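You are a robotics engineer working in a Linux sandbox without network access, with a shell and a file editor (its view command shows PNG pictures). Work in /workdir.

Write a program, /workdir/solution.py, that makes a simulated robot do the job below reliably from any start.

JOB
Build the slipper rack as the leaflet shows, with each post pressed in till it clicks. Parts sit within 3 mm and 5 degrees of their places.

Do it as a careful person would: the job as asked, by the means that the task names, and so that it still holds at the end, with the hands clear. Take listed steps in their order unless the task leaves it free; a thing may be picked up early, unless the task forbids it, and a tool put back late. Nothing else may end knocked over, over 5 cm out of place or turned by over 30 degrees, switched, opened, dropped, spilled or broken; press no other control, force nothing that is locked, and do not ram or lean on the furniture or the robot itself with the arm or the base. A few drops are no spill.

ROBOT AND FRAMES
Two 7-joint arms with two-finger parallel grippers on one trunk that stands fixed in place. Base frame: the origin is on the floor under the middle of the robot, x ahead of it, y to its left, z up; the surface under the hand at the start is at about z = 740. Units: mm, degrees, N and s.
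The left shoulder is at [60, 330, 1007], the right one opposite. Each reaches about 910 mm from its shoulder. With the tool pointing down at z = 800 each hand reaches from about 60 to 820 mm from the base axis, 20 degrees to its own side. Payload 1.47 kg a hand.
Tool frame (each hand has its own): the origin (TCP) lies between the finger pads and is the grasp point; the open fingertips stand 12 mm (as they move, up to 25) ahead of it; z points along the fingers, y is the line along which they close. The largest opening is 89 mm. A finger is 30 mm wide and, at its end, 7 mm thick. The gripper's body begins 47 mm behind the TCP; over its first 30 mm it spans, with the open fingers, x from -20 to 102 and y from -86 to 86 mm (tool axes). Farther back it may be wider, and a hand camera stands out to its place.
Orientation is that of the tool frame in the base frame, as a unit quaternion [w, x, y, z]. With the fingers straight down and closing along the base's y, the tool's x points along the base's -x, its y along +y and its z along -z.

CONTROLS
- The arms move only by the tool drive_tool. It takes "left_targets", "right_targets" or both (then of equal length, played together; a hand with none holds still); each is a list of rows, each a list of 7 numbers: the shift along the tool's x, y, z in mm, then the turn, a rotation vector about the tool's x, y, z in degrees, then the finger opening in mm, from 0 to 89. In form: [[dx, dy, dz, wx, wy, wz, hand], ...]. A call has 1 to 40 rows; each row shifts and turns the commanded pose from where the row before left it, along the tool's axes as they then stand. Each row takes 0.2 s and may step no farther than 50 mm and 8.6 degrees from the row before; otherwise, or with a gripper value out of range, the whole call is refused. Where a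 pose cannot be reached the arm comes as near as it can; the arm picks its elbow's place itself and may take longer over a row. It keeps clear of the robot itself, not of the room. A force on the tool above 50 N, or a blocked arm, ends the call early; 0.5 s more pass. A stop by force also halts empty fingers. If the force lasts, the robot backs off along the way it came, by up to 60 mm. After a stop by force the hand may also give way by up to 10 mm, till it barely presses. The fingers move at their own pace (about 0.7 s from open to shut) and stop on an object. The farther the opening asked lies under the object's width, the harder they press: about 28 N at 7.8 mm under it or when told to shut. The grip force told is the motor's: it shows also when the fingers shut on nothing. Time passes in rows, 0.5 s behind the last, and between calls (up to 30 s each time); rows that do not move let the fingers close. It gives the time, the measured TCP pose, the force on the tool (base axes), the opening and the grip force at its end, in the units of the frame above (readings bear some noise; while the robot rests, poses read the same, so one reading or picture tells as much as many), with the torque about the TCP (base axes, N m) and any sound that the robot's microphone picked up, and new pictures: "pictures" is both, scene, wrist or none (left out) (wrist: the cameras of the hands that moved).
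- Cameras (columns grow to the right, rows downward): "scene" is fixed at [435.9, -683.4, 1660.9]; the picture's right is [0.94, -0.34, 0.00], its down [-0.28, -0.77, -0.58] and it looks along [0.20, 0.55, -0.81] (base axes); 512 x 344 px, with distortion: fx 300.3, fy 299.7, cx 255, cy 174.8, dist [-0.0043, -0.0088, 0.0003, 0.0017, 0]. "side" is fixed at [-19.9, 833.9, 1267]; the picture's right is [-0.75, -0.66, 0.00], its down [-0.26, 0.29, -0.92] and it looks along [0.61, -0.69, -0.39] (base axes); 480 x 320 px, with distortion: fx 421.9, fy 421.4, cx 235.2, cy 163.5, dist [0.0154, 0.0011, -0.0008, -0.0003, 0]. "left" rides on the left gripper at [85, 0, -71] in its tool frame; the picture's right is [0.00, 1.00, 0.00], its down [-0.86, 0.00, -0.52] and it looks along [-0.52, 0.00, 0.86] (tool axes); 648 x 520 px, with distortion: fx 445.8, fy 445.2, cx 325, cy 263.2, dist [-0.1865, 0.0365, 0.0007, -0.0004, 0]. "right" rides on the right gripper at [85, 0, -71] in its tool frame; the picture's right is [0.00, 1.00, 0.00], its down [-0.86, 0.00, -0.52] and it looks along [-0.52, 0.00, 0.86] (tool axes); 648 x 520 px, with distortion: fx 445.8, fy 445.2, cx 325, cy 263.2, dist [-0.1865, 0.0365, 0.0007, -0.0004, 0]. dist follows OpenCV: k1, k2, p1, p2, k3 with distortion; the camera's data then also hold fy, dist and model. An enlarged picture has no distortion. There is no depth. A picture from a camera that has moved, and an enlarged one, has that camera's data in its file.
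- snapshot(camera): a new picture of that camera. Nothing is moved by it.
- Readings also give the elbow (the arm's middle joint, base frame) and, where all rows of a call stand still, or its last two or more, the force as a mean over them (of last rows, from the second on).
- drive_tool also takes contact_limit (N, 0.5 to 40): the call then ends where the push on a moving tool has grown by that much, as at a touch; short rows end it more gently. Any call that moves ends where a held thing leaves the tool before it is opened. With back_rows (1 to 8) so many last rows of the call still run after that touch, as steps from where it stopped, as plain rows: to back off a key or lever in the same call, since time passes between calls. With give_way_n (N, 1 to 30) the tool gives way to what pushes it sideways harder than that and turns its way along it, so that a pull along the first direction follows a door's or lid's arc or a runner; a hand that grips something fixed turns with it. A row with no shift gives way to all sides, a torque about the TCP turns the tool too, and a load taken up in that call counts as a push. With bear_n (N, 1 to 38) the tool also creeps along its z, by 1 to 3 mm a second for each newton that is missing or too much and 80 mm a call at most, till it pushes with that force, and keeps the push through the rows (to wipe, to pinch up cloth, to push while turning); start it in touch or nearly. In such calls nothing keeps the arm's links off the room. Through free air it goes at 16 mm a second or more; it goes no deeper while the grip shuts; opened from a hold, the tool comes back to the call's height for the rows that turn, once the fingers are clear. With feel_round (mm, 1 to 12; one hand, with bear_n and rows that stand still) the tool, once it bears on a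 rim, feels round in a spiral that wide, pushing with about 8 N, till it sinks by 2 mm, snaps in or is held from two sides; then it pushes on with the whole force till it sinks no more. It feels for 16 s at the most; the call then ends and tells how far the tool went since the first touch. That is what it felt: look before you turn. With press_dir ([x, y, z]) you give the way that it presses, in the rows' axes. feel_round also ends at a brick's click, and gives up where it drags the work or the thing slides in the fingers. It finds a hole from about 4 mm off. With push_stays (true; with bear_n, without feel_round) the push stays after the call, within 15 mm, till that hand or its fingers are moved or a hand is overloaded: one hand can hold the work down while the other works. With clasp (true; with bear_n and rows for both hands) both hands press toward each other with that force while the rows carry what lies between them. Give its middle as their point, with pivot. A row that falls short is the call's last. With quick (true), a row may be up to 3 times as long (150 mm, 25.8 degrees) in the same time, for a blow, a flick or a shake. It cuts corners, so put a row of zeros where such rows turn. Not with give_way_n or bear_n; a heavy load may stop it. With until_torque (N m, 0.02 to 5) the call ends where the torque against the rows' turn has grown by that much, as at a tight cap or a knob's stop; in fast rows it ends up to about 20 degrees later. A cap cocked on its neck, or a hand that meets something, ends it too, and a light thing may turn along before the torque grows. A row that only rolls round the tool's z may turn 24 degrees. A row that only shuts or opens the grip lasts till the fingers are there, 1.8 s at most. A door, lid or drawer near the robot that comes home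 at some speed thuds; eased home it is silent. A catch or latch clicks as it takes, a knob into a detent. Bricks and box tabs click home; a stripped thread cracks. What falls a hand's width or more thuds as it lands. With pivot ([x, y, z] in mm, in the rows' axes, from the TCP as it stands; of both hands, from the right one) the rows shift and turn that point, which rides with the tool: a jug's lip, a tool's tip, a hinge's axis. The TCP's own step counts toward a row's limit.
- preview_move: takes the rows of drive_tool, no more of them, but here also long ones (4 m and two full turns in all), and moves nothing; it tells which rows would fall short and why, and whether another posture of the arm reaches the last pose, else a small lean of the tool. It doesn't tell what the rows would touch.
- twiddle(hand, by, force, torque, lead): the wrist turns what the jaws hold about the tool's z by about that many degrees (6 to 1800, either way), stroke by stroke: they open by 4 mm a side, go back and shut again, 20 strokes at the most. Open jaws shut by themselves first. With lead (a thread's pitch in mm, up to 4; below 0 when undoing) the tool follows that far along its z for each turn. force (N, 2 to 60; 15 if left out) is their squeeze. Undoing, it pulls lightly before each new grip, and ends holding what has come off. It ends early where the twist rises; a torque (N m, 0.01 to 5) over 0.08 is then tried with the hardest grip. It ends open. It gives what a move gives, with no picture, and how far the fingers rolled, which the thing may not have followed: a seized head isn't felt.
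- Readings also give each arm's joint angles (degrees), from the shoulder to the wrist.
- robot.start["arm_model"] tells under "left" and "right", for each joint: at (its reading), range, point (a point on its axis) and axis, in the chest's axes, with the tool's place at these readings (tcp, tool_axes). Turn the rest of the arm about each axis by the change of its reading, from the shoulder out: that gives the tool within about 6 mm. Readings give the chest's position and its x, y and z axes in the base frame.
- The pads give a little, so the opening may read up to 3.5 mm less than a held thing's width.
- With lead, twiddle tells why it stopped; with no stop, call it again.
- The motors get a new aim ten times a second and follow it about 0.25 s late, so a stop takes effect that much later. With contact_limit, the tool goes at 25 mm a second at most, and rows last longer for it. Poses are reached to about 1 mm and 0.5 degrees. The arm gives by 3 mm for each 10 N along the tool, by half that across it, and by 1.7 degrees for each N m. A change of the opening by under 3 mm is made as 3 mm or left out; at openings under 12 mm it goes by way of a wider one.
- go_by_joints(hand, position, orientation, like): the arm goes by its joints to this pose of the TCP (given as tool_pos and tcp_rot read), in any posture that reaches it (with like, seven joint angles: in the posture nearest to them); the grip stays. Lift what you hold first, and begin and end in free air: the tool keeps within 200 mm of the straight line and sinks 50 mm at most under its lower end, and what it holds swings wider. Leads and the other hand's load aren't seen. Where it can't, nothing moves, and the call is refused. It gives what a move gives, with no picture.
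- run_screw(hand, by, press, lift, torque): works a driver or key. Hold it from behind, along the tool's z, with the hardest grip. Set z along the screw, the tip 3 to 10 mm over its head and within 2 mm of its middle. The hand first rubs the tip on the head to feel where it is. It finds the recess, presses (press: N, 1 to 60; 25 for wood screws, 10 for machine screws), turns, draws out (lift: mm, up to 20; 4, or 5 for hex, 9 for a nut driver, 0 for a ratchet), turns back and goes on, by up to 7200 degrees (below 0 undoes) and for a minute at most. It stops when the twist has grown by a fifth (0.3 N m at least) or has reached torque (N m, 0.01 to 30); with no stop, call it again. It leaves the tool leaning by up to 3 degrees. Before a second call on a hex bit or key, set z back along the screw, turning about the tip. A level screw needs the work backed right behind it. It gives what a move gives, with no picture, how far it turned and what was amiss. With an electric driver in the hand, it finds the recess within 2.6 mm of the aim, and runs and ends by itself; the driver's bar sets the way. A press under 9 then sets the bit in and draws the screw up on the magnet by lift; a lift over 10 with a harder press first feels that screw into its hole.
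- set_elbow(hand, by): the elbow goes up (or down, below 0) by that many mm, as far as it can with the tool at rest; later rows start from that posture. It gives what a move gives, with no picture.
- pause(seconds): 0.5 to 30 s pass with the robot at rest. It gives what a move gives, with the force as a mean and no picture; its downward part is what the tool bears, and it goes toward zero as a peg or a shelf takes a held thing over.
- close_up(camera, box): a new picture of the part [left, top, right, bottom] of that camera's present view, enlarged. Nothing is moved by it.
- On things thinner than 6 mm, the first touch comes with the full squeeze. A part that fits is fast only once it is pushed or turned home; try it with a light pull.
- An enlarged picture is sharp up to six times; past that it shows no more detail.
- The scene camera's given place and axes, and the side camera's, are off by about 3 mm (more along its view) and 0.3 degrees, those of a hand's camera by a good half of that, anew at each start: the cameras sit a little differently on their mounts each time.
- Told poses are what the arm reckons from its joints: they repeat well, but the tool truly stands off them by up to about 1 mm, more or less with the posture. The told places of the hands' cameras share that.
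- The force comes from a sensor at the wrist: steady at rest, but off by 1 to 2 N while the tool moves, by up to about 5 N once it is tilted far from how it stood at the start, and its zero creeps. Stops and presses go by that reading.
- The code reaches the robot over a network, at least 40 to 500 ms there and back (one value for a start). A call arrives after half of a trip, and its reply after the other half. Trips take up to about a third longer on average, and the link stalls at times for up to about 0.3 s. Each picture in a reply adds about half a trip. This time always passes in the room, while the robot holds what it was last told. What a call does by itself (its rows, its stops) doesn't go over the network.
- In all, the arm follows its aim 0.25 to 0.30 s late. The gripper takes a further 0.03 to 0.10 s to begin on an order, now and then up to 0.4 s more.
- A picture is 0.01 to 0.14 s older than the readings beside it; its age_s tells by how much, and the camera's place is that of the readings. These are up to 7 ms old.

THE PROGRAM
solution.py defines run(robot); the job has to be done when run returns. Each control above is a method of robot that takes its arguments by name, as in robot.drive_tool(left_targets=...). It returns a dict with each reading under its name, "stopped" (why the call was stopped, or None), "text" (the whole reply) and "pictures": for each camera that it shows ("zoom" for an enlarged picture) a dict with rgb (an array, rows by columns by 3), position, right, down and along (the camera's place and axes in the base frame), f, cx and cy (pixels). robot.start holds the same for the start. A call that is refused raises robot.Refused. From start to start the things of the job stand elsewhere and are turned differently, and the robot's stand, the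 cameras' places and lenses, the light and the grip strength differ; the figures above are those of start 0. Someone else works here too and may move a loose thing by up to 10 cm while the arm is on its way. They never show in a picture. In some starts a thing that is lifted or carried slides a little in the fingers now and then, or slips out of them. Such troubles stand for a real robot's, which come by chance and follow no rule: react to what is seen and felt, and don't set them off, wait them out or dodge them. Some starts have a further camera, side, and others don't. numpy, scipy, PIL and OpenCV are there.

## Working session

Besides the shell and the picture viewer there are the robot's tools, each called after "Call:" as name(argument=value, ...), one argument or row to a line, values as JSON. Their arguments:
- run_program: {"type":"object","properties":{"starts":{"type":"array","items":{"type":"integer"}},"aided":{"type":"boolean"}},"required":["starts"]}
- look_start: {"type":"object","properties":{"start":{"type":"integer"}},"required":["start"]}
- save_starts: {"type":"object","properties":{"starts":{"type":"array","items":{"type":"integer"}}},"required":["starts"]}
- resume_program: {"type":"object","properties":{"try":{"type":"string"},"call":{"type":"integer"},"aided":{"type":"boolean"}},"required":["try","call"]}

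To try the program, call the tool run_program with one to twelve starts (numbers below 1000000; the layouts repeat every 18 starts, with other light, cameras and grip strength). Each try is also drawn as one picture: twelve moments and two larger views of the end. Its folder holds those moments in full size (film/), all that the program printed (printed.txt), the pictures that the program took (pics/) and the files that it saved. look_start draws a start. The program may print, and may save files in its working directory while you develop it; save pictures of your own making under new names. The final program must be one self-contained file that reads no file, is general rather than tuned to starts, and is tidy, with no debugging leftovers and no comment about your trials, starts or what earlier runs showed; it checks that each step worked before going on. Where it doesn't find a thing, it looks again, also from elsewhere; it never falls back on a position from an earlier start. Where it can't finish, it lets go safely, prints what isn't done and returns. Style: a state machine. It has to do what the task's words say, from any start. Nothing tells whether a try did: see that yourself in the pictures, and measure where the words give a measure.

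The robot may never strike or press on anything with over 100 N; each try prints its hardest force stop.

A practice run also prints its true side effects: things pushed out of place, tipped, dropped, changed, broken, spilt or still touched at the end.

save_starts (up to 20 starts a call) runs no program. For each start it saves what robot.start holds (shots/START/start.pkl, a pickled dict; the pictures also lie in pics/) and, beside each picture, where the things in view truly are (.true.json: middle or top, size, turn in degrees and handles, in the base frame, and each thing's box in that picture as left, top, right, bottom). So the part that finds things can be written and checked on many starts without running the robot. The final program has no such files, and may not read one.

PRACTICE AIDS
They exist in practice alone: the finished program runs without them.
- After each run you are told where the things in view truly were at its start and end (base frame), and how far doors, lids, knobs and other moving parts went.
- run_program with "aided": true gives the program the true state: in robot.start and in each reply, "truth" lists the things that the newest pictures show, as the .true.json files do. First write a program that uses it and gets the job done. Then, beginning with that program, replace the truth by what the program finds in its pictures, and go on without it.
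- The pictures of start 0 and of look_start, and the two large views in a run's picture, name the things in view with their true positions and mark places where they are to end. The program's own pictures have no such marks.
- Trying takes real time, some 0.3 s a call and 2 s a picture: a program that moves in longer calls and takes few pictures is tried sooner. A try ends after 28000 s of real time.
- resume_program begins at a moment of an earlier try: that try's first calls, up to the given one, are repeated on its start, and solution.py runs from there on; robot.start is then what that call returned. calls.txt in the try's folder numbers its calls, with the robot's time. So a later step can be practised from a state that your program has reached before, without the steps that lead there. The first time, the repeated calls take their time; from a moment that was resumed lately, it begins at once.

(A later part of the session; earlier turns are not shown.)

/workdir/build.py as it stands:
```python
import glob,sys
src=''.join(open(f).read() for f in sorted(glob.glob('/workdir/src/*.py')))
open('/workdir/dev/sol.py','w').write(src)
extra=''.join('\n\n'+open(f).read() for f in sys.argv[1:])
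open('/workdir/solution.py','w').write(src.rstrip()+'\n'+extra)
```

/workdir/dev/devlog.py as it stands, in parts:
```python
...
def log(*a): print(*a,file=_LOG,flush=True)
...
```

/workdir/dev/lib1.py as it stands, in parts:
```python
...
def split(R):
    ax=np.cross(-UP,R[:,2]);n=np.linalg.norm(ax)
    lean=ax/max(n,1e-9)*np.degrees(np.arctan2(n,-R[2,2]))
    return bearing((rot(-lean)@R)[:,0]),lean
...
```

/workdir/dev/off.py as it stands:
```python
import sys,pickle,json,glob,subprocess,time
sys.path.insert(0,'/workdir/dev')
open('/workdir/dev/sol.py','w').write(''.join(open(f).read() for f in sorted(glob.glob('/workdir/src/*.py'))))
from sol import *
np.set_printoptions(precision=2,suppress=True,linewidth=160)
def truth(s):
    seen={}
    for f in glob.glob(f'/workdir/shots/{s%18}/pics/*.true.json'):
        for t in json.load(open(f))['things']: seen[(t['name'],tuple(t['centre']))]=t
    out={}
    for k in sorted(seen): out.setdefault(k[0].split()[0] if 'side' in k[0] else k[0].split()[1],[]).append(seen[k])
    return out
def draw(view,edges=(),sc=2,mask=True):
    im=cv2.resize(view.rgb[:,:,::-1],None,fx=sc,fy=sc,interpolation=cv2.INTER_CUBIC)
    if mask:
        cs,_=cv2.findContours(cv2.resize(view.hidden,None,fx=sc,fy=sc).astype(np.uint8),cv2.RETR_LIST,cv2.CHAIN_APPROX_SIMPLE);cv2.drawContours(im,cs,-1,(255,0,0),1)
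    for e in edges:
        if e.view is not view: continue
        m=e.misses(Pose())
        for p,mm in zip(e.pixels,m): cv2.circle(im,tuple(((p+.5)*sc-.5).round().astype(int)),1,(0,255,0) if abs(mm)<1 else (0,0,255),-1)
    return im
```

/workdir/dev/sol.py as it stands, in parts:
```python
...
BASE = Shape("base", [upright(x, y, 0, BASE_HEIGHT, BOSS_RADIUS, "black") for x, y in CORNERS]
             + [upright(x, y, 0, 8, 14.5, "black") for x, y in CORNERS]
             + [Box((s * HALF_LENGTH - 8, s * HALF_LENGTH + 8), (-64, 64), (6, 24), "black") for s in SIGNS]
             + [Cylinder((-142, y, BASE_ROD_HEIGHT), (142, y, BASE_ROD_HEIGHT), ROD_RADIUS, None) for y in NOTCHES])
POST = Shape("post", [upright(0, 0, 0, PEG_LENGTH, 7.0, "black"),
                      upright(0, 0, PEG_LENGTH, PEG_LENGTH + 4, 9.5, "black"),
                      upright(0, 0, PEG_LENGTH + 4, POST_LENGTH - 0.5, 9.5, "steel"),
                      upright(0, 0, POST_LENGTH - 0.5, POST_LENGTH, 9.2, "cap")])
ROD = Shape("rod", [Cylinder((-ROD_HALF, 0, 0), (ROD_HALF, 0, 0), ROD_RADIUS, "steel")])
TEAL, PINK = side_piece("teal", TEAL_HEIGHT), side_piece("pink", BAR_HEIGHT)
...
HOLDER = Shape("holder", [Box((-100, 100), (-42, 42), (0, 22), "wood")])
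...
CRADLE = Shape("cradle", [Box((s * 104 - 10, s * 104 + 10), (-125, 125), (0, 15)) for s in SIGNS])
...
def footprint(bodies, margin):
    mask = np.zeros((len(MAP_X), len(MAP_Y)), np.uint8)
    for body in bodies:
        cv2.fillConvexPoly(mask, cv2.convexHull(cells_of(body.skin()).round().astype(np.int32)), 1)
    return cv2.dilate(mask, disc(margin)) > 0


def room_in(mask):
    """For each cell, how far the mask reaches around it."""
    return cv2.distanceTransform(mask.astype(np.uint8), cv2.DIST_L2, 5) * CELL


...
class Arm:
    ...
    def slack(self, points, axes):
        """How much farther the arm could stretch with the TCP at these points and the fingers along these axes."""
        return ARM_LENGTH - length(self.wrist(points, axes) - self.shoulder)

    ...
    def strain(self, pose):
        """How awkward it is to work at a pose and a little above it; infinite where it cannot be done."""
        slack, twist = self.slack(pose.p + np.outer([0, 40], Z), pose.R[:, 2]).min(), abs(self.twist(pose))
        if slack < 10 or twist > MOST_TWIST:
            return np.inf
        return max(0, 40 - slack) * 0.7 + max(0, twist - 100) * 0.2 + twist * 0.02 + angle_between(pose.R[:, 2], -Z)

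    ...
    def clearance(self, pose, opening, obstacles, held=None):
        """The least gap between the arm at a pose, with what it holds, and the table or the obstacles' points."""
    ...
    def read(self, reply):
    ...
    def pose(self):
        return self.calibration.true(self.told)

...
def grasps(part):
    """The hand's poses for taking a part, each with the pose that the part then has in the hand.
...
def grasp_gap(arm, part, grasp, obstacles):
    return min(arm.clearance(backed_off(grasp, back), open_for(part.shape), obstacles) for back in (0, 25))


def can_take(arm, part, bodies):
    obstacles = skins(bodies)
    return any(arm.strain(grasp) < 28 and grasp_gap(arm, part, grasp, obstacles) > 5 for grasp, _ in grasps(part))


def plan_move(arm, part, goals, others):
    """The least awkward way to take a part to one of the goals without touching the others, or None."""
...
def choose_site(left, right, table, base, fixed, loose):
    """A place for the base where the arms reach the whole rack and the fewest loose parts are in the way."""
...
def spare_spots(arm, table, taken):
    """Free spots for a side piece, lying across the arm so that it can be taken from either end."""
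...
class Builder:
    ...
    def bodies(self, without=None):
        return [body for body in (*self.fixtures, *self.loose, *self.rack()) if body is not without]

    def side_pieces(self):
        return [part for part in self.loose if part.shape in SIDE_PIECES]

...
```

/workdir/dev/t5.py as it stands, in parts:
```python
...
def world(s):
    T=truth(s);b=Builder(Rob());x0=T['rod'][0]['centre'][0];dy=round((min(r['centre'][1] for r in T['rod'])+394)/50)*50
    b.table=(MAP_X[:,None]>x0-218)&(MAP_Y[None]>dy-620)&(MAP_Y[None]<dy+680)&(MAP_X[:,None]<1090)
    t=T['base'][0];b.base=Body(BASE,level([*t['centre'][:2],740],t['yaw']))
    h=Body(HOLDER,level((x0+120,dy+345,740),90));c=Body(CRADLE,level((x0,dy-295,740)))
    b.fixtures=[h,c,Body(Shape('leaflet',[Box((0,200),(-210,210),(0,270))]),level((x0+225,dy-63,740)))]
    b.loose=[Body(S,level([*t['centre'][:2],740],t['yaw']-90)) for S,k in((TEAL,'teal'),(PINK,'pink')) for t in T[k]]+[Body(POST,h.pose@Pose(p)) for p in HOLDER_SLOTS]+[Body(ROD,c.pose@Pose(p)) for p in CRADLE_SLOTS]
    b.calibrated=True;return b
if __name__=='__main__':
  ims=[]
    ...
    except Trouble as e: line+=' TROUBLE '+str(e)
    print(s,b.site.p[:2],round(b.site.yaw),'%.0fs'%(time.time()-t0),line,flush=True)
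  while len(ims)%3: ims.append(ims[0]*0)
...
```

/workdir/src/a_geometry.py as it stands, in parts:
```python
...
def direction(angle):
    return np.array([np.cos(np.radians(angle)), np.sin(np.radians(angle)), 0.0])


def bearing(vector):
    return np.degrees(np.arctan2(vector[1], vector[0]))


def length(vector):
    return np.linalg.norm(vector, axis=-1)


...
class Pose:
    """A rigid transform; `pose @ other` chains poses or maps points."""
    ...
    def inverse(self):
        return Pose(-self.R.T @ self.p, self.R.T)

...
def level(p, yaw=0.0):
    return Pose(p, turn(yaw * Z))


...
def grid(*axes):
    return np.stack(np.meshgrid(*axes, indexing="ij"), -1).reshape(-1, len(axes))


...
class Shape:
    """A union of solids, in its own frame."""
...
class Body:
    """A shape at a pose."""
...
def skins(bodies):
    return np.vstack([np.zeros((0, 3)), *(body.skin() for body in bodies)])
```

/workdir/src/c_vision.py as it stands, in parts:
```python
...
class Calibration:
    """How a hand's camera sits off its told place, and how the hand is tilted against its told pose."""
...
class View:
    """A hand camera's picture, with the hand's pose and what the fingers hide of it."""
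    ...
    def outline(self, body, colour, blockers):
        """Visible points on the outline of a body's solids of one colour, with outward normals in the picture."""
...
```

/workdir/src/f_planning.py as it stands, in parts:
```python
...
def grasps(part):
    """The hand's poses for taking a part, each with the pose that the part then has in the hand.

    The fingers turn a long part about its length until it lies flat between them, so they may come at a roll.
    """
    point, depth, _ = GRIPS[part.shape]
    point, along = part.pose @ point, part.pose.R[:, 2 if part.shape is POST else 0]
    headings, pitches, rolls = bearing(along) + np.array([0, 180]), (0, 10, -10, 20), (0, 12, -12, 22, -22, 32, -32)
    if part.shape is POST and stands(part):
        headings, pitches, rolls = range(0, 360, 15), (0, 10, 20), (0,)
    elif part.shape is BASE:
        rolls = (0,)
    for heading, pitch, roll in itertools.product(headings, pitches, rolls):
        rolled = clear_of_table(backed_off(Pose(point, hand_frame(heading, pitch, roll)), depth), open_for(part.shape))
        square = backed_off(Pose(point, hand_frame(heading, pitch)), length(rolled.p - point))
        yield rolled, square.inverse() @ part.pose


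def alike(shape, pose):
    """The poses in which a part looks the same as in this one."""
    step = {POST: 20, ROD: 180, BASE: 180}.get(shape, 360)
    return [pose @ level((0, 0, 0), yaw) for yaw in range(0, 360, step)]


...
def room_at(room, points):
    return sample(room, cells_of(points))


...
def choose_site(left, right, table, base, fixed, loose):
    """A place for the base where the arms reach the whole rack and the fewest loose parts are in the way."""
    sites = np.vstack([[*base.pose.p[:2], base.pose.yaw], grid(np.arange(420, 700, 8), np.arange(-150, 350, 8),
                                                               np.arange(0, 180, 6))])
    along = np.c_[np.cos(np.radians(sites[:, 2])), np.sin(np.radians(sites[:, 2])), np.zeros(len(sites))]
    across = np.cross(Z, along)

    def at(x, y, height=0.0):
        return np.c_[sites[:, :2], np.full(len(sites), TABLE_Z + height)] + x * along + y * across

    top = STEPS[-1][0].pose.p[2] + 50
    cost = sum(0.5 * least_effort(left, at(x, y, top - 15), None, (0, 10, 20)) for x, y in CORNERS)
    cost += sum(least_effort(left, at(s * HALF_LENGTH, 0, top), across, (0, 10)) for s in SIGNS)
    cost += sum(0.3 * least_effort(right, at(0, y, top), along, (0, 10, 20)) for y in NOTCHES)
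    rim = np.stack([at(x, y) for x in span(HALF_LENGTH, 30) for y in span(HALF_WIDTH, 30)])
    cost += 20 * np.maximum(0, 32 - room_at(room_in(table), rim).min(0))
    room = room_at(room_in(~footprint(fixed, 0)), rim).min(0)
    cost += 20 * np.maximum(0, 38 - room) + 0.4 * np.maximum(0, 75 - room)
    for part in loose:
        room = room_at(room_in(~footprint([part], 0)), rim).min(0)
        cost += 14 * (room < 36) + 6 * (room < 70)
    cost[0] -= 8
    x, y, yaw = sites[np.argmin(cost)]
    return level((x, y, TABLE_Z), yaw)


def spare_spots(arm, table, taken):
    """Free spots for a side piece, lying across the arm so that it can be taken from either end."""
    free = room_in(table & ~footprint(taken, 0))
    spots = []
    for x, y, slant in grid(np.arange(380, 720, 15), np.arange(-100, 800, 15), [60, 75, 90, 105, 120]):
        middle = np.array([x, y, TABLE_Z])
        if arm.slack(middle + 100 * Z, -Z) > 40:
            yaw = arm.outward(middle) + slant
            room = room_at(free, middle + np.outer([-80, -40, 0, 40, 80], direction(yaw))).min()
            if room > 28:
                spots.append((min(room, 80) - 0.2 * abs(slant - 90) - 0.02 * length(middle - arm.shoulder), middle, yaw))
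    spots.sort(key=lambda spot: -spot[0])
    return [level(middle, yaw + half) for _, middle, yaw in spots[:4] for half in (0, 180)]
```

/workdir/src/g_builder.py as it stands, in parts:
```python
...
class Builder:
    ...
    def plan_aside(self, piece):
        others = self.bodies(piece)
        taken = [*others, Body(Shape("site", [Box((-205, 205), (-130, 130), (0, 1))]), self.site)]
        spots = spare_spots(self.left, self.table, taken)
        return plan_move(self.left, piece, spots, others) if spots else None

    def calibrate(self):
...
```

```bash
cd /workdir; cat > dev/t6.py <<'E'
from t5 import *
b=world(0)
movable=[p for p in b.side_pieces() if can_take(b.left,p,b.bodies())];print(len(movable))
fixed=[x for x in b.bodies(b.base) if x not in movable]
t=time.time();b.site=choose_site(b.left,b.right,b.table,b.base,fixed,movable);print(b.site.p,b.site.yaw,time.time()-t)
for p in b.side_pieces():
    others=b.bodies(p);taken=[*others,Body(Shape("site", [Box((-205, 205), (-130, 130), (0, 1))]), b.site)]
    t=time.time();sp=spare_spots(b.left,b.table,taken);print(p.shape.name,p.pose.p,[(s.p[:2],round(s.yaw)) for s in sp[::2]],time.time()-t)
    ob=skins(b.bodies());print([(round(b.left.strain(g)),round(grasp_gap(b.left,p,g,ob),1)) for g,h in grasps(p) if b.left.strain(g)<16])
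    print(plan_move(b.left,p,sp,others))
    g,h=next(grasps(p));print(b.left.clearance(sp[0]@h.inverse(),32,skins(others)),b.left.strain(sp[0]@h.inverse()))
E
python dev/t6.py 2>&1 | sed 's/np.float64//g'
```

```text
4
[516.  66. 740.] 89.99999999999999 0.7055013179779053
teal [472. 203. 740.] [(array([470., 410.]), 101), (array([470., 425.]), 103), (array([455., 440.]), 91), (array([470., 425.]), 88)] 0.22270441055297852
[(3, (8.0)), (15, (5.7)), (16, (5.7)), (14, (7.3)), (13, (7.3)), (1, (8.0)), (13, (5.7)), (13, (5.7)), (12, (7.3)), (11, (7.3))]
<sol.Move object at 0x7f49c9b2c050>
8.155900227848406 1.8
teal [574. 218. 740.] [(array([470., 425.]), 103), (array([455., 440.]), 91), (array([470., 425.]), 88), (array([455., 425.]), 89)] 0.20958328247070312
[(2, (4.0)), (14, (5.7)), (14, (0.7)), (12, (4.0)), (12, (4.0)), (3, (4.0)), (14, (0.7)), (15, (5.7)), (13, (4.0)), (12, (4.0))]
<sol.Move object at 0x7f49cc2ff390>
8.155900227848406 1.8
pink [599. 417. 740.] [(array([545., 440.]), 133), (array([560., 440.]), 132), (array([575., 440.]), 132), (array([575., 425.]), 130)] 0.21650338172912598
[(1, (8.0)), (13, (5.7)), (13, (5.7)), (11, (7.3)), (11, (7.3))]
<sol.Move object at 0x7f49cc2ff250>
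8.155900227848406 6.4
pink [639. 144. 740.] [(array([470., 425.]), 103), (array([455., 440.]), 91), (array([470., 425.]), 88), (array([455., 425.]), 89)] 0.2104647159576416
[(7, (7.5)), (1, (7.5)), (13, (0.9)), (13, (-10.0)), (11, (7.3)), (11, (7.3))]
<sol.Move object at 0x7f49cbe523f0>
8.155900227848406 1.8
```

```bash
cd /workdir; sed -i "s/print(s,b.site.p\[:2\],round(b.site.yaw),/print(s,b.site and (b.site.p[:2],round(b.site.yaw)),/" dev/t5.py; timeout 550 python dev/t5.py
```

```text
0 None 1s  *te1/1 *te1/1 TROUBLE a pink is in the base's way
1 (array([468.,  58.]), 90) 1s  *te1/1 *ba1/1 po0/0 po0/0 po0/0 po0/0 te1/0 te3/0 ro0/0 ro0/0 ro0/0 po0/0 po0/0 po0/0 po0/5 pi8/0 pi13/20 ro0/0 ro0/0 ro0/0
2 (array([468., 146.]), 90) 1s  *ba1/1 po0/0 po10/0 po0/0 po0/0 te1/0 te1/0 ro0/0 ro0/0 ro0/0 po0/0 po0/0 po0/0 po2/0 pi4/0 pi1/0 ro0/0 ro0/4 ro10/10
3 (array([516., 154.]), 90) 2s  *te0/1 *ba0/1 po2/0 po10/0 po0/0 po0/0 te1/0 te6/0 ro0/20 ro0/1 ro0/0 po10/10 po11/10 po15/10 po21/10 pi2/0 pi5/0 ro23/22 ro15/16 ro0/11
4 (array([484.,  50.]), 90) 2s  *ba0/1 po0/0 po0/0 po0/0 po0/0 te1/0 te1/0 ro0/0 ro0/0 ro0/1 po0/0 po0/0 po0/0 po0/16 pi1/0 pi13/9 ro0/0 ro0/0 ro0/1
5 (array([516.,  58.]), 90) 2s  *pi0/1 *ba1/1 po0/0 po0/0 po0/0 po12/10 te1/0 te3/0 ro0/0 ro0/0 ro0/1 po0/0 po10/10 po10/10 po10/10 pi1/0 pi13/0 ro0/0 ro0/0 ro0/6
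6 (array([508.,  18.]), 72) 1s  *pi0/1 *ba1/1 po0/0 po0/0 po0/0 po0/1 te1/0 te1/0 ro0/0 ro0/0 ro0/0 po0/0 po0/0 po0/0 po10/10 pi6/0 pi6/0 ro0/0 ro0/0 ro0/0
7 (array([516.,  82.]), 90) 1s  *ba1/1 po2/0 po0/0 po20/10 po0/0 te1/0 te1/0 ro0/0 ro0/0 ro0/1 po0/0 po10/10 po10/10 po10/10 pi1/0 pi33/0 ro0/0 ro0/0 ro0/15
8 (array([548.,  42.]), 48) 1s  *ba1/1 po0/0 po0/0 po0/9 po0/0 te1/0 te1/0 ro0/0 ro0/0 ro0/0 po0/0 po0/0 po10/10 po0/0 pi1/0 pi37/0 ro0/1 ro0/0 ro0/0
9 (array([516.,  66.]), 90) 2s  *te0/1 *pi1/1 *ba13/11 po0/0 po5/0 po10/10 po0/2 te1/0 te0/0 ro0/0 ro0/0 ro0/1 po0/0 po22/10 po18/10 po10/10 pi17/10 pi6/0 ro0/0 ro0/0 ro0/9
10 (array([516.,  98.]), 90) 1s  *ba0/1 po2/0 po0/0 po0/0 po20/10 te1/0 te7/0 ro0/0 ro0/0 ro0/0 po10/10 po0/0 po10/10 po10/10 pi1/0 TROUBLE no pink can be taken to its place
11 (array([468.,  34.]), 90) 1s  *ba1/1 po0/0 po0/0 po0/0 po0/0 te1/0 te1/0 ro0/0 ro0/0 ro0/1 po0/0 po0/0 po0/0 po0/16 pi1/0 pi1/0 ro0/0 ro0/0 ro0/1
12 (array([468., 154.]), 90) 2s  *te1/1 *ba1/1 po0/0 po0/0 po10/0 po2/0 te6/0 te1/0 ro0/0 ro0/0 ro0/0 po0/0 po0/0 po0/0 po0/0 pi0/11 pi31/10 ro15/12 ro0/8 ro0/0
13 (array([484.,  42.]), 84) 1s  *te1/1 *ba1/1 po0/0 po0/0 po0/0 po0/0 te6/0 te10/10 ro0/0 ro0/0 ro0/0 po0/0 po0/0 po0/0 po0/15 pi1/0 pi1/0 ro0/0 ro0/0 ro0/0
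14 (array([516., 122.]), 90) 1s  *ba1/1 po2/0 po10/0 po0/0 po0/0 te1/0 te1/0 ro0/5 ro0/0 ro0/0 po10/10 po11/10 po15/10 po21/10 pi2/0 pi4/0 ro15/21 ro0/14 ro0/0
15 (array([516.,  50.]), 90) 1s  *ba1/1 po0/0 po0/0 po0/0 po0/8 te1/0 te1/0 ro0/0 ro0/1 ro0/1 po12/10 po10/10 po10/10 po10/10 pi1/0 TROUBLE no pink can be taken to its place
16 (array([516.,  10.]), 90) 2s  *ba0/1 po10/10 po0/0 po0/0 po0/0 te13/0 te1/0 ro0/1 ro0/1 ro0/1 po20/20 po12/10 po10/10 po10/10 pi11/10 pi1/0 ro0/1 ro0/1 ro0/1
17 (array([524.,  34.]), 72) 1s  *ba1/1 po0/0 po0/0 po0/0 po0/1 te3/0 te1/0 ro12/0 ro0/0 ro0/0 po0/0 po0/0 po0/0 po10/10 pi1/0 pi1/0 ro0/0 ro0/0 ro0/0
```

```bash
cd /workdir; python - <<'E'
p='src/f_planning.py';s=open(p).read()
s=s.replace("(0, 10, -10, 20), (0, 12","(0, 10, -10, 20, 30), (0, 12")
a=s.index('def spare_spots')
s=s[:a]+'''def spare_spots(arm, table, taken, site):
    """Free spots far from the site for a long part, lying across the arm so that it can be taken from either end."""
    spots = grid(np.arange(380, 720, 10), np.arange(-100, 800, 10), [TABLE_Z], np.arange(45, 136, 15))
    middles, slants = spots[:, :3], spots[:, 3]
    yaws = bearing((middles - arm.shoulder).T) + slants
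    free = room_in(table & ~footprint(taken, 0))
    room = np.min([room_at(free, middles + x * direction(yaws)) + 0.1 * abs(x) for x in (-80, -40, 0, 40, 80)], axis=0)
    worth = np.minimum(room, 46) + 0.06 * length(middles - site.p) - 0.12 * np.abs(slants - 90)
    worth[(room < 34) | (arm.slack(middles + 100 * Z, -Z) < 30)] = -np.inf
    poses = []
    while len(poses) < 16 and worth.max() > -np.inf:
        best = worth.argmax()
        poses += [level(middles[best], yaws[best] + half) for half in (0, 180)]
        worth[length(middles - middles[best]) < 30] = -np.inf
    return poses


'''
s=s.replace("    along = np.c_[np.cos(np.radians(sites[:, 2])), np.sin(np.radians(sites[:, 2])), np.zeros(len(sites))]\n","    along = direction(sites[:, 2])\n")
open(p,'w').write(s)
p='src/a_geometry.py';s=open(p).read()
s=s.replace("    return np.array([np.cos(np.radians(angle)), np.sin(np.radians(angle)), 0.0])","    angle = np.radians(angle)\n    return np.stack([np.cos(angle), np.sin(angle), 0 * angle], -1)")
open(p,'w').write(s)
p='src/g_builder.py';s=open(p).read()
s=s.replace('''        spots = spare_spots(self.left, self.table, taken)
        return plan_move(self.left, piece, spots, others) if spots else None
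''','''        for spot in spare_spots(self.left, self.table, taken, self.site):
            move = plan_move(self.left, piece, alike(BASE, spot), others)
            if move:
                return move
        return None
''')
open(p,'w').write(s)
p='src/f_planning.py';s=open(p).read()
s=s.replace("while len(poses) < 16 and","while len(poses) < 8 and").replace("poses += [level(middles[best], yaws[best] + half) for half in (0, 180)]","poses.append(level(middles[best], yaws[best]))")
open(p,'w').write(s)
E
timeout 550 python dev/t5.py 0 1 3 9 10 12 15
```

```text
0 (array([516.,  66.]), 90) 2s  *te1/1 *te1/1 *pi1/0 *ba25/11 po5/2 po0/0 po10/10 po0/0 te1/0 te1/0 ro0/1 ro0/0 ro0/0 po22/10 po0/0 po18/10 po10/10 pi0/10 pi0/0 ro0/9 ro0/0 ro0/0
1 (array([468.,  58.]), 90) 1s  *te1/1 *ba1/1 po0/0 po0/0 po0/0 po0/0 te1/0 te1/0 ro0/0 ro0/0 ro0/0 po0/0 po0/0 po0/0 po0/5 pi8/0 pi13/20 ro0/0 ro0/0 ro0/0
3 (array([516., 154.]), 90) 2s  *te0/1 *ba0/1 po2/0 po10/0 po0/0 po0/0 te1/0 te1/0 ro0/20 ro0/1 ro0/0 po10/10 po11/10 po15/10 po21/10 pi2/0 pi5/0 ro23/22 ro15/16 ro0/11
9 (array([516.,  66.]), 90) 2s  *te0/1 *pi1/0 *ba13/11 po0/0 po5/0 po10/10 po0/2 te0/0 te1/0 ro0/0 ro0/0 ro0/1 po0/0 po22/10 po18/10 po10/10 pi17/10 pi9/0 ro0/0 ro0/0 ro0/9
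10 (array([516.,  98.]), 90) 1s  *ba0/1 po2/0 po0/0 po0/0 po20/10 te1/0 te7/0 ro0/0 ro0/0 ro0/0 po10/10 po0/0 po10/10 po10/10 pi1/0 pi48/30 ro15/12 ro0/3 ro0/0
12 (array([468., 154.]), 90) 1s  *te1/1 *ba1/1 po0/0 po0/0 po10/0 po2/0 te6/0 te1/0 ro0/0 ro0/0 ro0/0 po0/0 po0/0 po0/0 po0/0 pi0/11 pi31/10 ro15/12 ro0/8 ro0/0
15 (array([516.,  50.]), 90) 1s  *ba1/1 po0/0 po0/0 po0/0 po0/8 te1/0 te1/0 ro0/0 ro0/1 ro0/1 po12/10 po10/10 po10/10 po10/10 pi1/0 pi30/30 ro0/0 ro0/1 ro0/3
```

View /workdir/v/a.png

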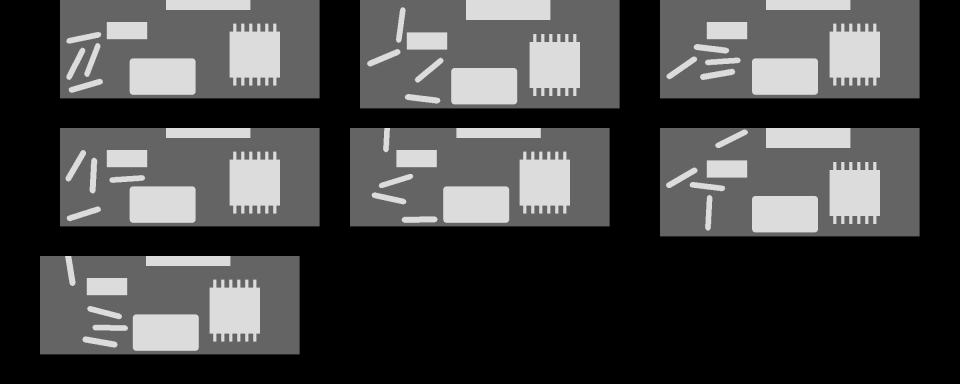

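```bash
cd /workdir; python build.py dev/devlog.py
```

```text
(no output)
```

Call:
run_program(
  starts=[17,7],
)

```text
start 17: the program ran to its end; ended at 179 s after 69 calls; force stops 0; side effects: none; picture: runs/010_start17/film.png
truly, at the start (base frame, mm): rack base middle [573.0, 39.0, 753.0], turned 25.0 degrees; teal side piece middle [405.0, 302.0, 761.0], turned 12.0 degrees; teal side piece middle [482.0, 383.0, 761.0], turned 5.0 degrees; shelf rod middle [575.0, -196.0, 762.0], turned 90.0 degrees; shelf rod middle [575.0, -234.0, 762.0], turned 90.0 degrees; shelf rod middle [575.0, -276.0, 762.0], turned 90.0 degrees; pink side piece middle [543.0, 356.0, 754.0], turned 5.0 degrees; pink side piece middle [615.0, 301.0, 754.0], turned -3.0 degrees; shelf rod middle [575.0, -316.0, 762.0], turned 90.0 degrees; shelf rod middle [575.0, -354.0, 762.0], turned 90.0 degrees; shelf rod middle [575.0, -394.0, 762.0], turned 90.0 degrees; rack post middle [670.0, 420.0, 799.0], turned -90.0 degrees; rack post middle [670.0, 370.0, 799.0], turned -90.0 degrees; rack post middle [670.0, 320.0, 799.0], turned -90.0 degrees; rack post middle [670.0, 270.0, 799.0], turned -90.0 degrees; rack post middle [720.0, 420.0, 799.0], turned -90.0 degrees
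truly, at the end (base frame, mm): rack base middle [526.0, 44.0, 753.0], turned -108.0 degrees; teal side piece middle [405.0, 302.0, 761.0], turned 12.0 degrees; teal side piece middle [482.0, 383.0, 761.0], turned 5.0 degrees; shelf rod middle [575.0, -196.0, 762.0], turned 90.0 degrees; shelf rod middle [575.0, -234.0, 762.0], turned 90.0 degrees; shelf rod middle [575.0, -276.0, 762.0], turned 90.0 degrees; pink side piece middle [543.0, 356.0, 754.0], turned 5.0 degrees; pink side piece middle [615.0, 301.0, 754.0], turned -3.0 degrees; shelf rod middle [575.0, -316.0, 762.0], turned 90.0 degrees; shelf rod middle [575.0, -354.0, 762.0], turned 90.0 degrees; shelf rod middle [575.0, -394.0, 762.0], turned 90.0 degrees; rack post middle [670.0, 420.0, 799.0], turned -90.0 degrees; rack post middle [670.0, 370.0, 799.0], turned -90.0 degrees; rack post middle [670.0, 320.0, 799.0], turned -90.0 degrees; rack post middle [670.0, 270.0, 799.0], turned -90.0 degrees; rack post middle [720.0, 420.0, 799.0], turned -90.0 degrees
Trouble: the post is not where it was

start 7: the program ran to its end; ended at 176 s after 66 calls; force stops 0; side effects: none; picture: runs/010_start7/film.png
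truly, at the start (base frame, mm): rack base middle [581.0, 98.0, 753.0], turned -109.0 degrees; teal side piece middle [478.0, 446.0, 761.0], turned 7.0 degrees; teal side piece middle [663.0, 474.0, 761.0], turned -175.0 degrees; shelf rod middle [625.0, -146.0, 762.0], turned 90.0 degrees; shelf rod middle [625.0, -184.0, 762.0], turned 90.0 degrees; shelf rod middle [625.0, -226.0, 762.0], turned 90.0 degrees; pink side piece middle [569.0, 397.0, 754.0], turned -2.0 degrees; pink side piece middle [866.0, 420.0, 754.0], turned 0.0 degrees; shelf rod middle [625.0, -266.0, 762.0], turned 90.0 degrees; shelf rod middle [625.0, -304.0, 762.0], turned 90.0 degrees; shelf rod middle [625.0, -344.0, 762.0], turned 90.0 degrees; rack post middle [720.0, 470.0, 799.0], turned -90.0 degrees; rack post middle [720.0, 420.0, 799.0], turned -90.0 degrees; rack post middle [720.0, 370.0, 799.0], turned -90.0 degrees; rack post middle [720.0, 320.0, 799.0], turned -90.0 degrees; rack post middle [770.0, 470.0, 799.0], turned -90.0 degrees
truly, at the end (base frame, mm): rack base middle [523.0, 86.0, 753.0], turned -90.0 degrees; teal side piece middle [478.0, 446.0, 761.0], turned 7.0 degrees; teal side piece middle [663.0, 474.0, 761.0], turned -175.0 degrees; shelf rod middle [625.0, -146.0, 762.0], turned 90.0 degrees; shelf rod middle [625.0, -184.0, 762.0], turned 90.0 degrees; shelf rod middle [625.0, -226.0, 762.0], turned 90.0 degrees; pink side piece middle [569.0, 397.0, 754.0], turned -2.0 degrees; pink side piece middle [866.0, 420.0, 754.0], turned 0.0 degrees; shelf rod middle [625.0, -266.0, 762.0], turned 90.0 degrees; shelf rod middle [625.0, -304.0, 762.0], turned 90.0 degrees; shelf rod middle [625.0, -344.0, 762.0], turned 90.0 degrees; rack post middle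 [720.0, 470.0, 799.0], turned -90.0 degrees; rack post middle [720.0, 420.0, 799.0], turned -90.0 degrees; rack post middle [720.0, 370.0, 799.0], turned -90.0 degrees; rack post middle [720.0, 320.0, 799.0], turned -90.0 degrees; rack post middle [770.0, 470.0, 799.0], turned -90.0 degrees
Trouble: the post is not where it was
```

```bash
cd /workdir; cut -c1-170 runs/010_start17/log.txt | grep -v '#' ; echo; cut -c1-170 runs/010_start7/log.txt | sed -n '/^> arrange/,/^> calibrate/p' | head -24; cut -c1-170 runs/010_start7/log.txt | grep -v '#' | tail -14
cat > dev/rv.py <<'E'
from off import *
SH={s.name:s for s in(BASE,POST,ROD,TEAL,PINK,HOLDER,CRADLE)}
def load(run):
    out=[]
    for d in pickle.load(open(f'/workdir/runs/{run}/views.pkl','rb')):
        c=Calibration();c.mount=Pose(d['cal'][0],d['cal'][1]);c.tilt=d['cal'][2]
        v=View(d['pic'],c,d['opening']);v.state=d['state'];v.side=d['side'];v.truth=d.get('truth');v.cal=c
        v.bodies=[Body(SH[n],Pose(p,R)) for n,p,R,_,_ in d['bodies']]
        v.rack=[b for b,x in zip(v.bodies,d['bodies']) if x[3]];v.part=next((b for b,x in zip(v.bodies,d['bodies']) if x[4]),None)
        v.held=d['held'] and Body(SH[d['held'][0]],v.tool@Pose(*d['held'][1:]));out.append(v)
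    return out
def overlay(v,sc=1):
    im=draw(v,(),sc,False).copy();bs=[b for b in v.bodies if not(v.held and b is v.part)]+([v.held] if v.held else [])
    for b in bs:
        for c in b.shape.colours-{None}:
            for p in v.outline(b,c,bs)[1]: im[tuple(((p[::-1]+.5)*sc-.5).round().astype(int))]=(0,255,255) if b is v.held or b is v.part else (255,0,0)
    return im
def sheet(ims,cols,out='/workdir/v/a.png'):
    while len(ims)%cols: ims.append(ims[0]*0)
    cv2.imwrite(out,np.vstack([np.hstack(ims[i:i+cols]) for i in range(0,len(ims),cols)]))
if __name__=='__main__':
    # rv.py cols scale run:idx ...
    ims=[];cache={}
    for a in sys.argv[3:]:
        r,ix=a.split(':')
        if r not in cache: cache[r]=load(r)
        for i in ix.split(','):
            v=cache[r][int(i)];im=overlay(v,float(sys.argv[2]));cv2.putText(im,f'{r} {i} {v.state}',(3,14),0,.5,(0,255,255),1);ims.append(im)
    sheet(ims,int(sys.argv[1]))
E
python dev/rv.py 2 1 010_start17:-1 010_start7:-1
```

```text
> survey t 0 call 0
   fit v[2] base black [-2.4  0.4  0.   0.   0.  -1.4 -0.2] share 0.79 n 151 [571.7  41.2 740. ] h25.6 l0.0
   fit v[4] holder wood [ 2.5 -2.9  0.   0.   0.   0.1 -0.7] share 0.79 n 133 [694.9 346.5 740. ] h90.1 l0.0
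   fit v[0] rods steel [ 1.1 -0.   0.   0.   0.  -0.1 -2.3] share 0.90 n 557 [ 579.1 -292.   740. ] h-0.1 l0.0
   fit v[3] teal teal [-4.1  0.1  0.   0.   0.  -0.6 -0.8] share 0.61 n 115 [478.3 382.  740. ] h95.4 l0.0
   fit v[2] teal teal [ 1.7  1.7  0.   0.   0.  -0.2 -1.1] share 0.55 n 91 [398.  305.3 740. ] h101.8 l0.0
   fit v[2] pink pink [-0.2 -0.9  0.   0.   0.   0.7  0. ] share 0.92 n 210 [612.9 303.8 740. ] h87.7 l0.0
   fit v[3] pink pink [-1.  -1.3  0.   0.   0.  -1.3 -0. ] share 0.90 n 221 [541.4 357.1 740. ] h94.7 l0.0
> arrange t 40.4 call 15
> locate t 40.4 call 15 base [571.7  41.2 740. ] -> [524.  42. 740.]
   fit v[5] base black [ 1.4 -0.   0.   0.   0.  -0.1 -0.1] share 0.81 n 51 [573.   41.9 740. ] h25.5 l0.0
> grasp t 51.5 call 17
> set_down t 59.7 call 21
> arrange t 72.8 call 26
> calibrate t 72.8 call 26
   cal [ 87.4   0.  -73.7] [-0.1  2.  -1.9] [-0.8 -0.2  0. ] share 0.97
   cal [ 85.7   1.  -72.1] [-2.1  0.9 -1.6] [-1.1  0.9  0. ] share 0.95
> survey t 135.3 call 52
   fit v[18] base black [0.3 0.4 0.  0.  0.  0.4 0.1] share 0.99 n 246 [525.8  42.4 740. ] h72.4 l0.0
   fit v[20] holder wood [ 1.6 -3.   0.   0.   0.   0.4 -0.5] share 0.81 n 131 [695.  343.6 740. ] h90.4 l0.0
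   fit v[16] rods steel [ 2.5  1.2  0.   0.   0.   0.1 -2.2] share 0.89 n 559 [ 576.5 -294.8  740. ] h0.1 l0.0
   fit v[19] teal teal [-1.2 -1.   0.   0.   0.  -0.8 -1.3] share 0.71 n 127 [479.1 380.9 740. ] h95.2 l0.0
   fit v[18] teal teal [ 3.2  2.2  0.   0.   0.  -0.2 -1.1] share 0.55 n 96 [397.1 302.7 740. ] h101.8 l0.0
   fit v[18] pink pink [-0.4 -1.2  0.   0.   0.   0.9  0. ] share 0.93 n 212 [613.1 301.6 740. ] h87.9 l0.0
   fit v[19] pink pink [-1.7 -2.3  0.   0.   0.   1.8  0. ] share 0.89 n 218 [542.4 354.4 740. ] h94.8 l0.0
> arrange t 167.4 call 66
> choose t 167.4 call 66
> locate t 167.4 call 66 post [670.5 268.4 743. ] -> [-150.  -75.    9.]
   fit v[21] post cap [ 1.5  2.1  0.   0.   0.   0.  -0.2] share 0.55 n 24 [668.4 269.9 743. ] h90.4 l0.0
> recover t 179.0 call 69 the post is not where it was

> arrange t 39.8 call 14
> locate t 39.8 call 14 base [583.2 104.8 740. ] -> [524.  90. 740.]
    #15 l n25 [581.7 105.3 917.9] h-109.0 l0.4 F [-0.2  0.  -0.3] w 28.8 j7 -76 el 1255 
    #16 l n2 [582.8 104.4 917.9] h-108.6 l0.3 F [ 0.  -0.2  0. ] w 28.8 j7 -75 el 1256 
    #17 l n2 [582.8 104.3 917.9] h-108.6 l0.3 F [ 0.  -0.3 -0.1] w 28.8 j7 -75 el 1256 
   fit v[5] base black [-4.1 -0.   0.   0.   0.   0.1  0.3] share 0.93 n 57 [581.9 100.9 740. ] h71.4 l0.0
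> grasp t 52.8 call 17
    #18 l n7 [581.9 100.  819.2] h-108.6 l0.5 F [-0.1 -0.2 -0.1] w 28.8 j7 -72 el 1228 
    #19 l n13 [582.7 101.8 767.6] h-108.6 l0.2 F [ 0.  -0.1 -0.2] w 28.8 j7 -70 el 1210 
    #20 l n1 [582.7 101.7 767.9] h-108.7 l0.2 F [-0.6  0.2  0.3] w 12.8 j7 -70 el 1210 
    #21 l n6 [582.2 101.5 807.5] h-108.6 l0.2 F [ 0.1 -0.1 -4.8] w 12.8 j7 -71 el 1226 
> set_down t 61.0 call 21
    #22 l n6 [524.5  90.4 822.7] h-90.4 l0.1 F [ 0.4  0.2 -3.9] w 12.8 j7 -52 el 1258 
    #23 l n12 [525.   90.1 776.5] h-89.9 l0.3 F [ 0.1 -0.2 -4.2] w 12.8 j7 -49 el 1241 
    #24 l n8 [524.2  89.5 767.7] h-90.0 l0.2 F [ 0.9 -0.3  0.9] w 12.8 j7 -49 el 1236 
    #25 l n1 [523.8  89.5 767.7] h-90.0 l0.2 F [ 0.1  0.  -0.3] w 29.2 j7 -49 el 1237 
    #26 l n4 [524.3  90.  810.8] h-89.8 l0.2 F [ 0.1 -0.2 -0.2] w 29.2 j7 -51 el 1253 
> arrange t 71.7 call 26
> calibrate t 71.7 call 26
> arrange t 165.5 call 64
> choose t 165.5 call 64
> locate t 165.5 call 64 post [718.4 472.4 743. ] -> [-150.  -75.    9.]
    #65 l n17 [719.1 472.1 896.1] h44.9 l0.1 F [0.4 0.2 0.2] w 31.6 j7 24 el 1166 
    #66 l n2 [719.1 472.2 896.9] h44.9 l0.1 F [0.5 0.2 0.3] w 31.6 j7 24 el 1166 
   cal [ 84.9  -0.  -70.9] [-1.3  0.6 -1. ] [-1.8 -1.8  0. ] share 0.92
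> survey t 132.9 call 50
   fit v[18] base black [ 2.2  1.7  0.   0.   0.  -0.  -0. ] share 1.00 n 200 [522.3  88.2 740. ] h90.0 l0.0
   fit v[20] holder wood [-0.7 -1.   0.   0.   0.  -0.3 -0.2] share 0.75 n 154 [743.  397.3 740. ] h89.7 l0.0
   fit v[17] rods steel [ 2.5  0.2  0.   0.   0.  -0.  -1.9] share 0.89 n 601 [ 626.5 -243.8  740. ] h-0.0 l0.0
   fit v[19] teal teal [-1.2 -1.6  0.   0.   0.   1.  -0.5] share 0.71 n 153 [661.7 474.9 740. ] h94.0 l0.0
   fit v[19] teal teal [ 1.8 -0.8  0.   0.   0.   0.8 -1.4] share 0.63 n 151 [472.6 447.9 740. ] h96.8 l0.0
   fit v[20] pink pink [ 0.9 -1.1  0.   0.   0.  -0.9 -0.2] share 0.79 n 163 [865.1 420.9 740. ] h89.1 l0.0
   fit v[19] pink pink [-0.4  0.9  0.   0.   0.  -2.9  0.3] share 0.86 n 169 [565.1 397.6 740. ] h87.1 l0.0
> arrange t 165.5 call 64
> choose t 165.5 call 64
> locate t 165.5 call 64 post [718.4 472.4 743. ] -> [-150.  -75.    9.]
   fit v[21] post cap [-0.6 -0.2  0.   0.   0.   0.  -0.1] share 0.43 n 19 [718.6 471.8 743. ] h89.7 l0.0
> recover t 176.0 call 66 the post is not where it was
```

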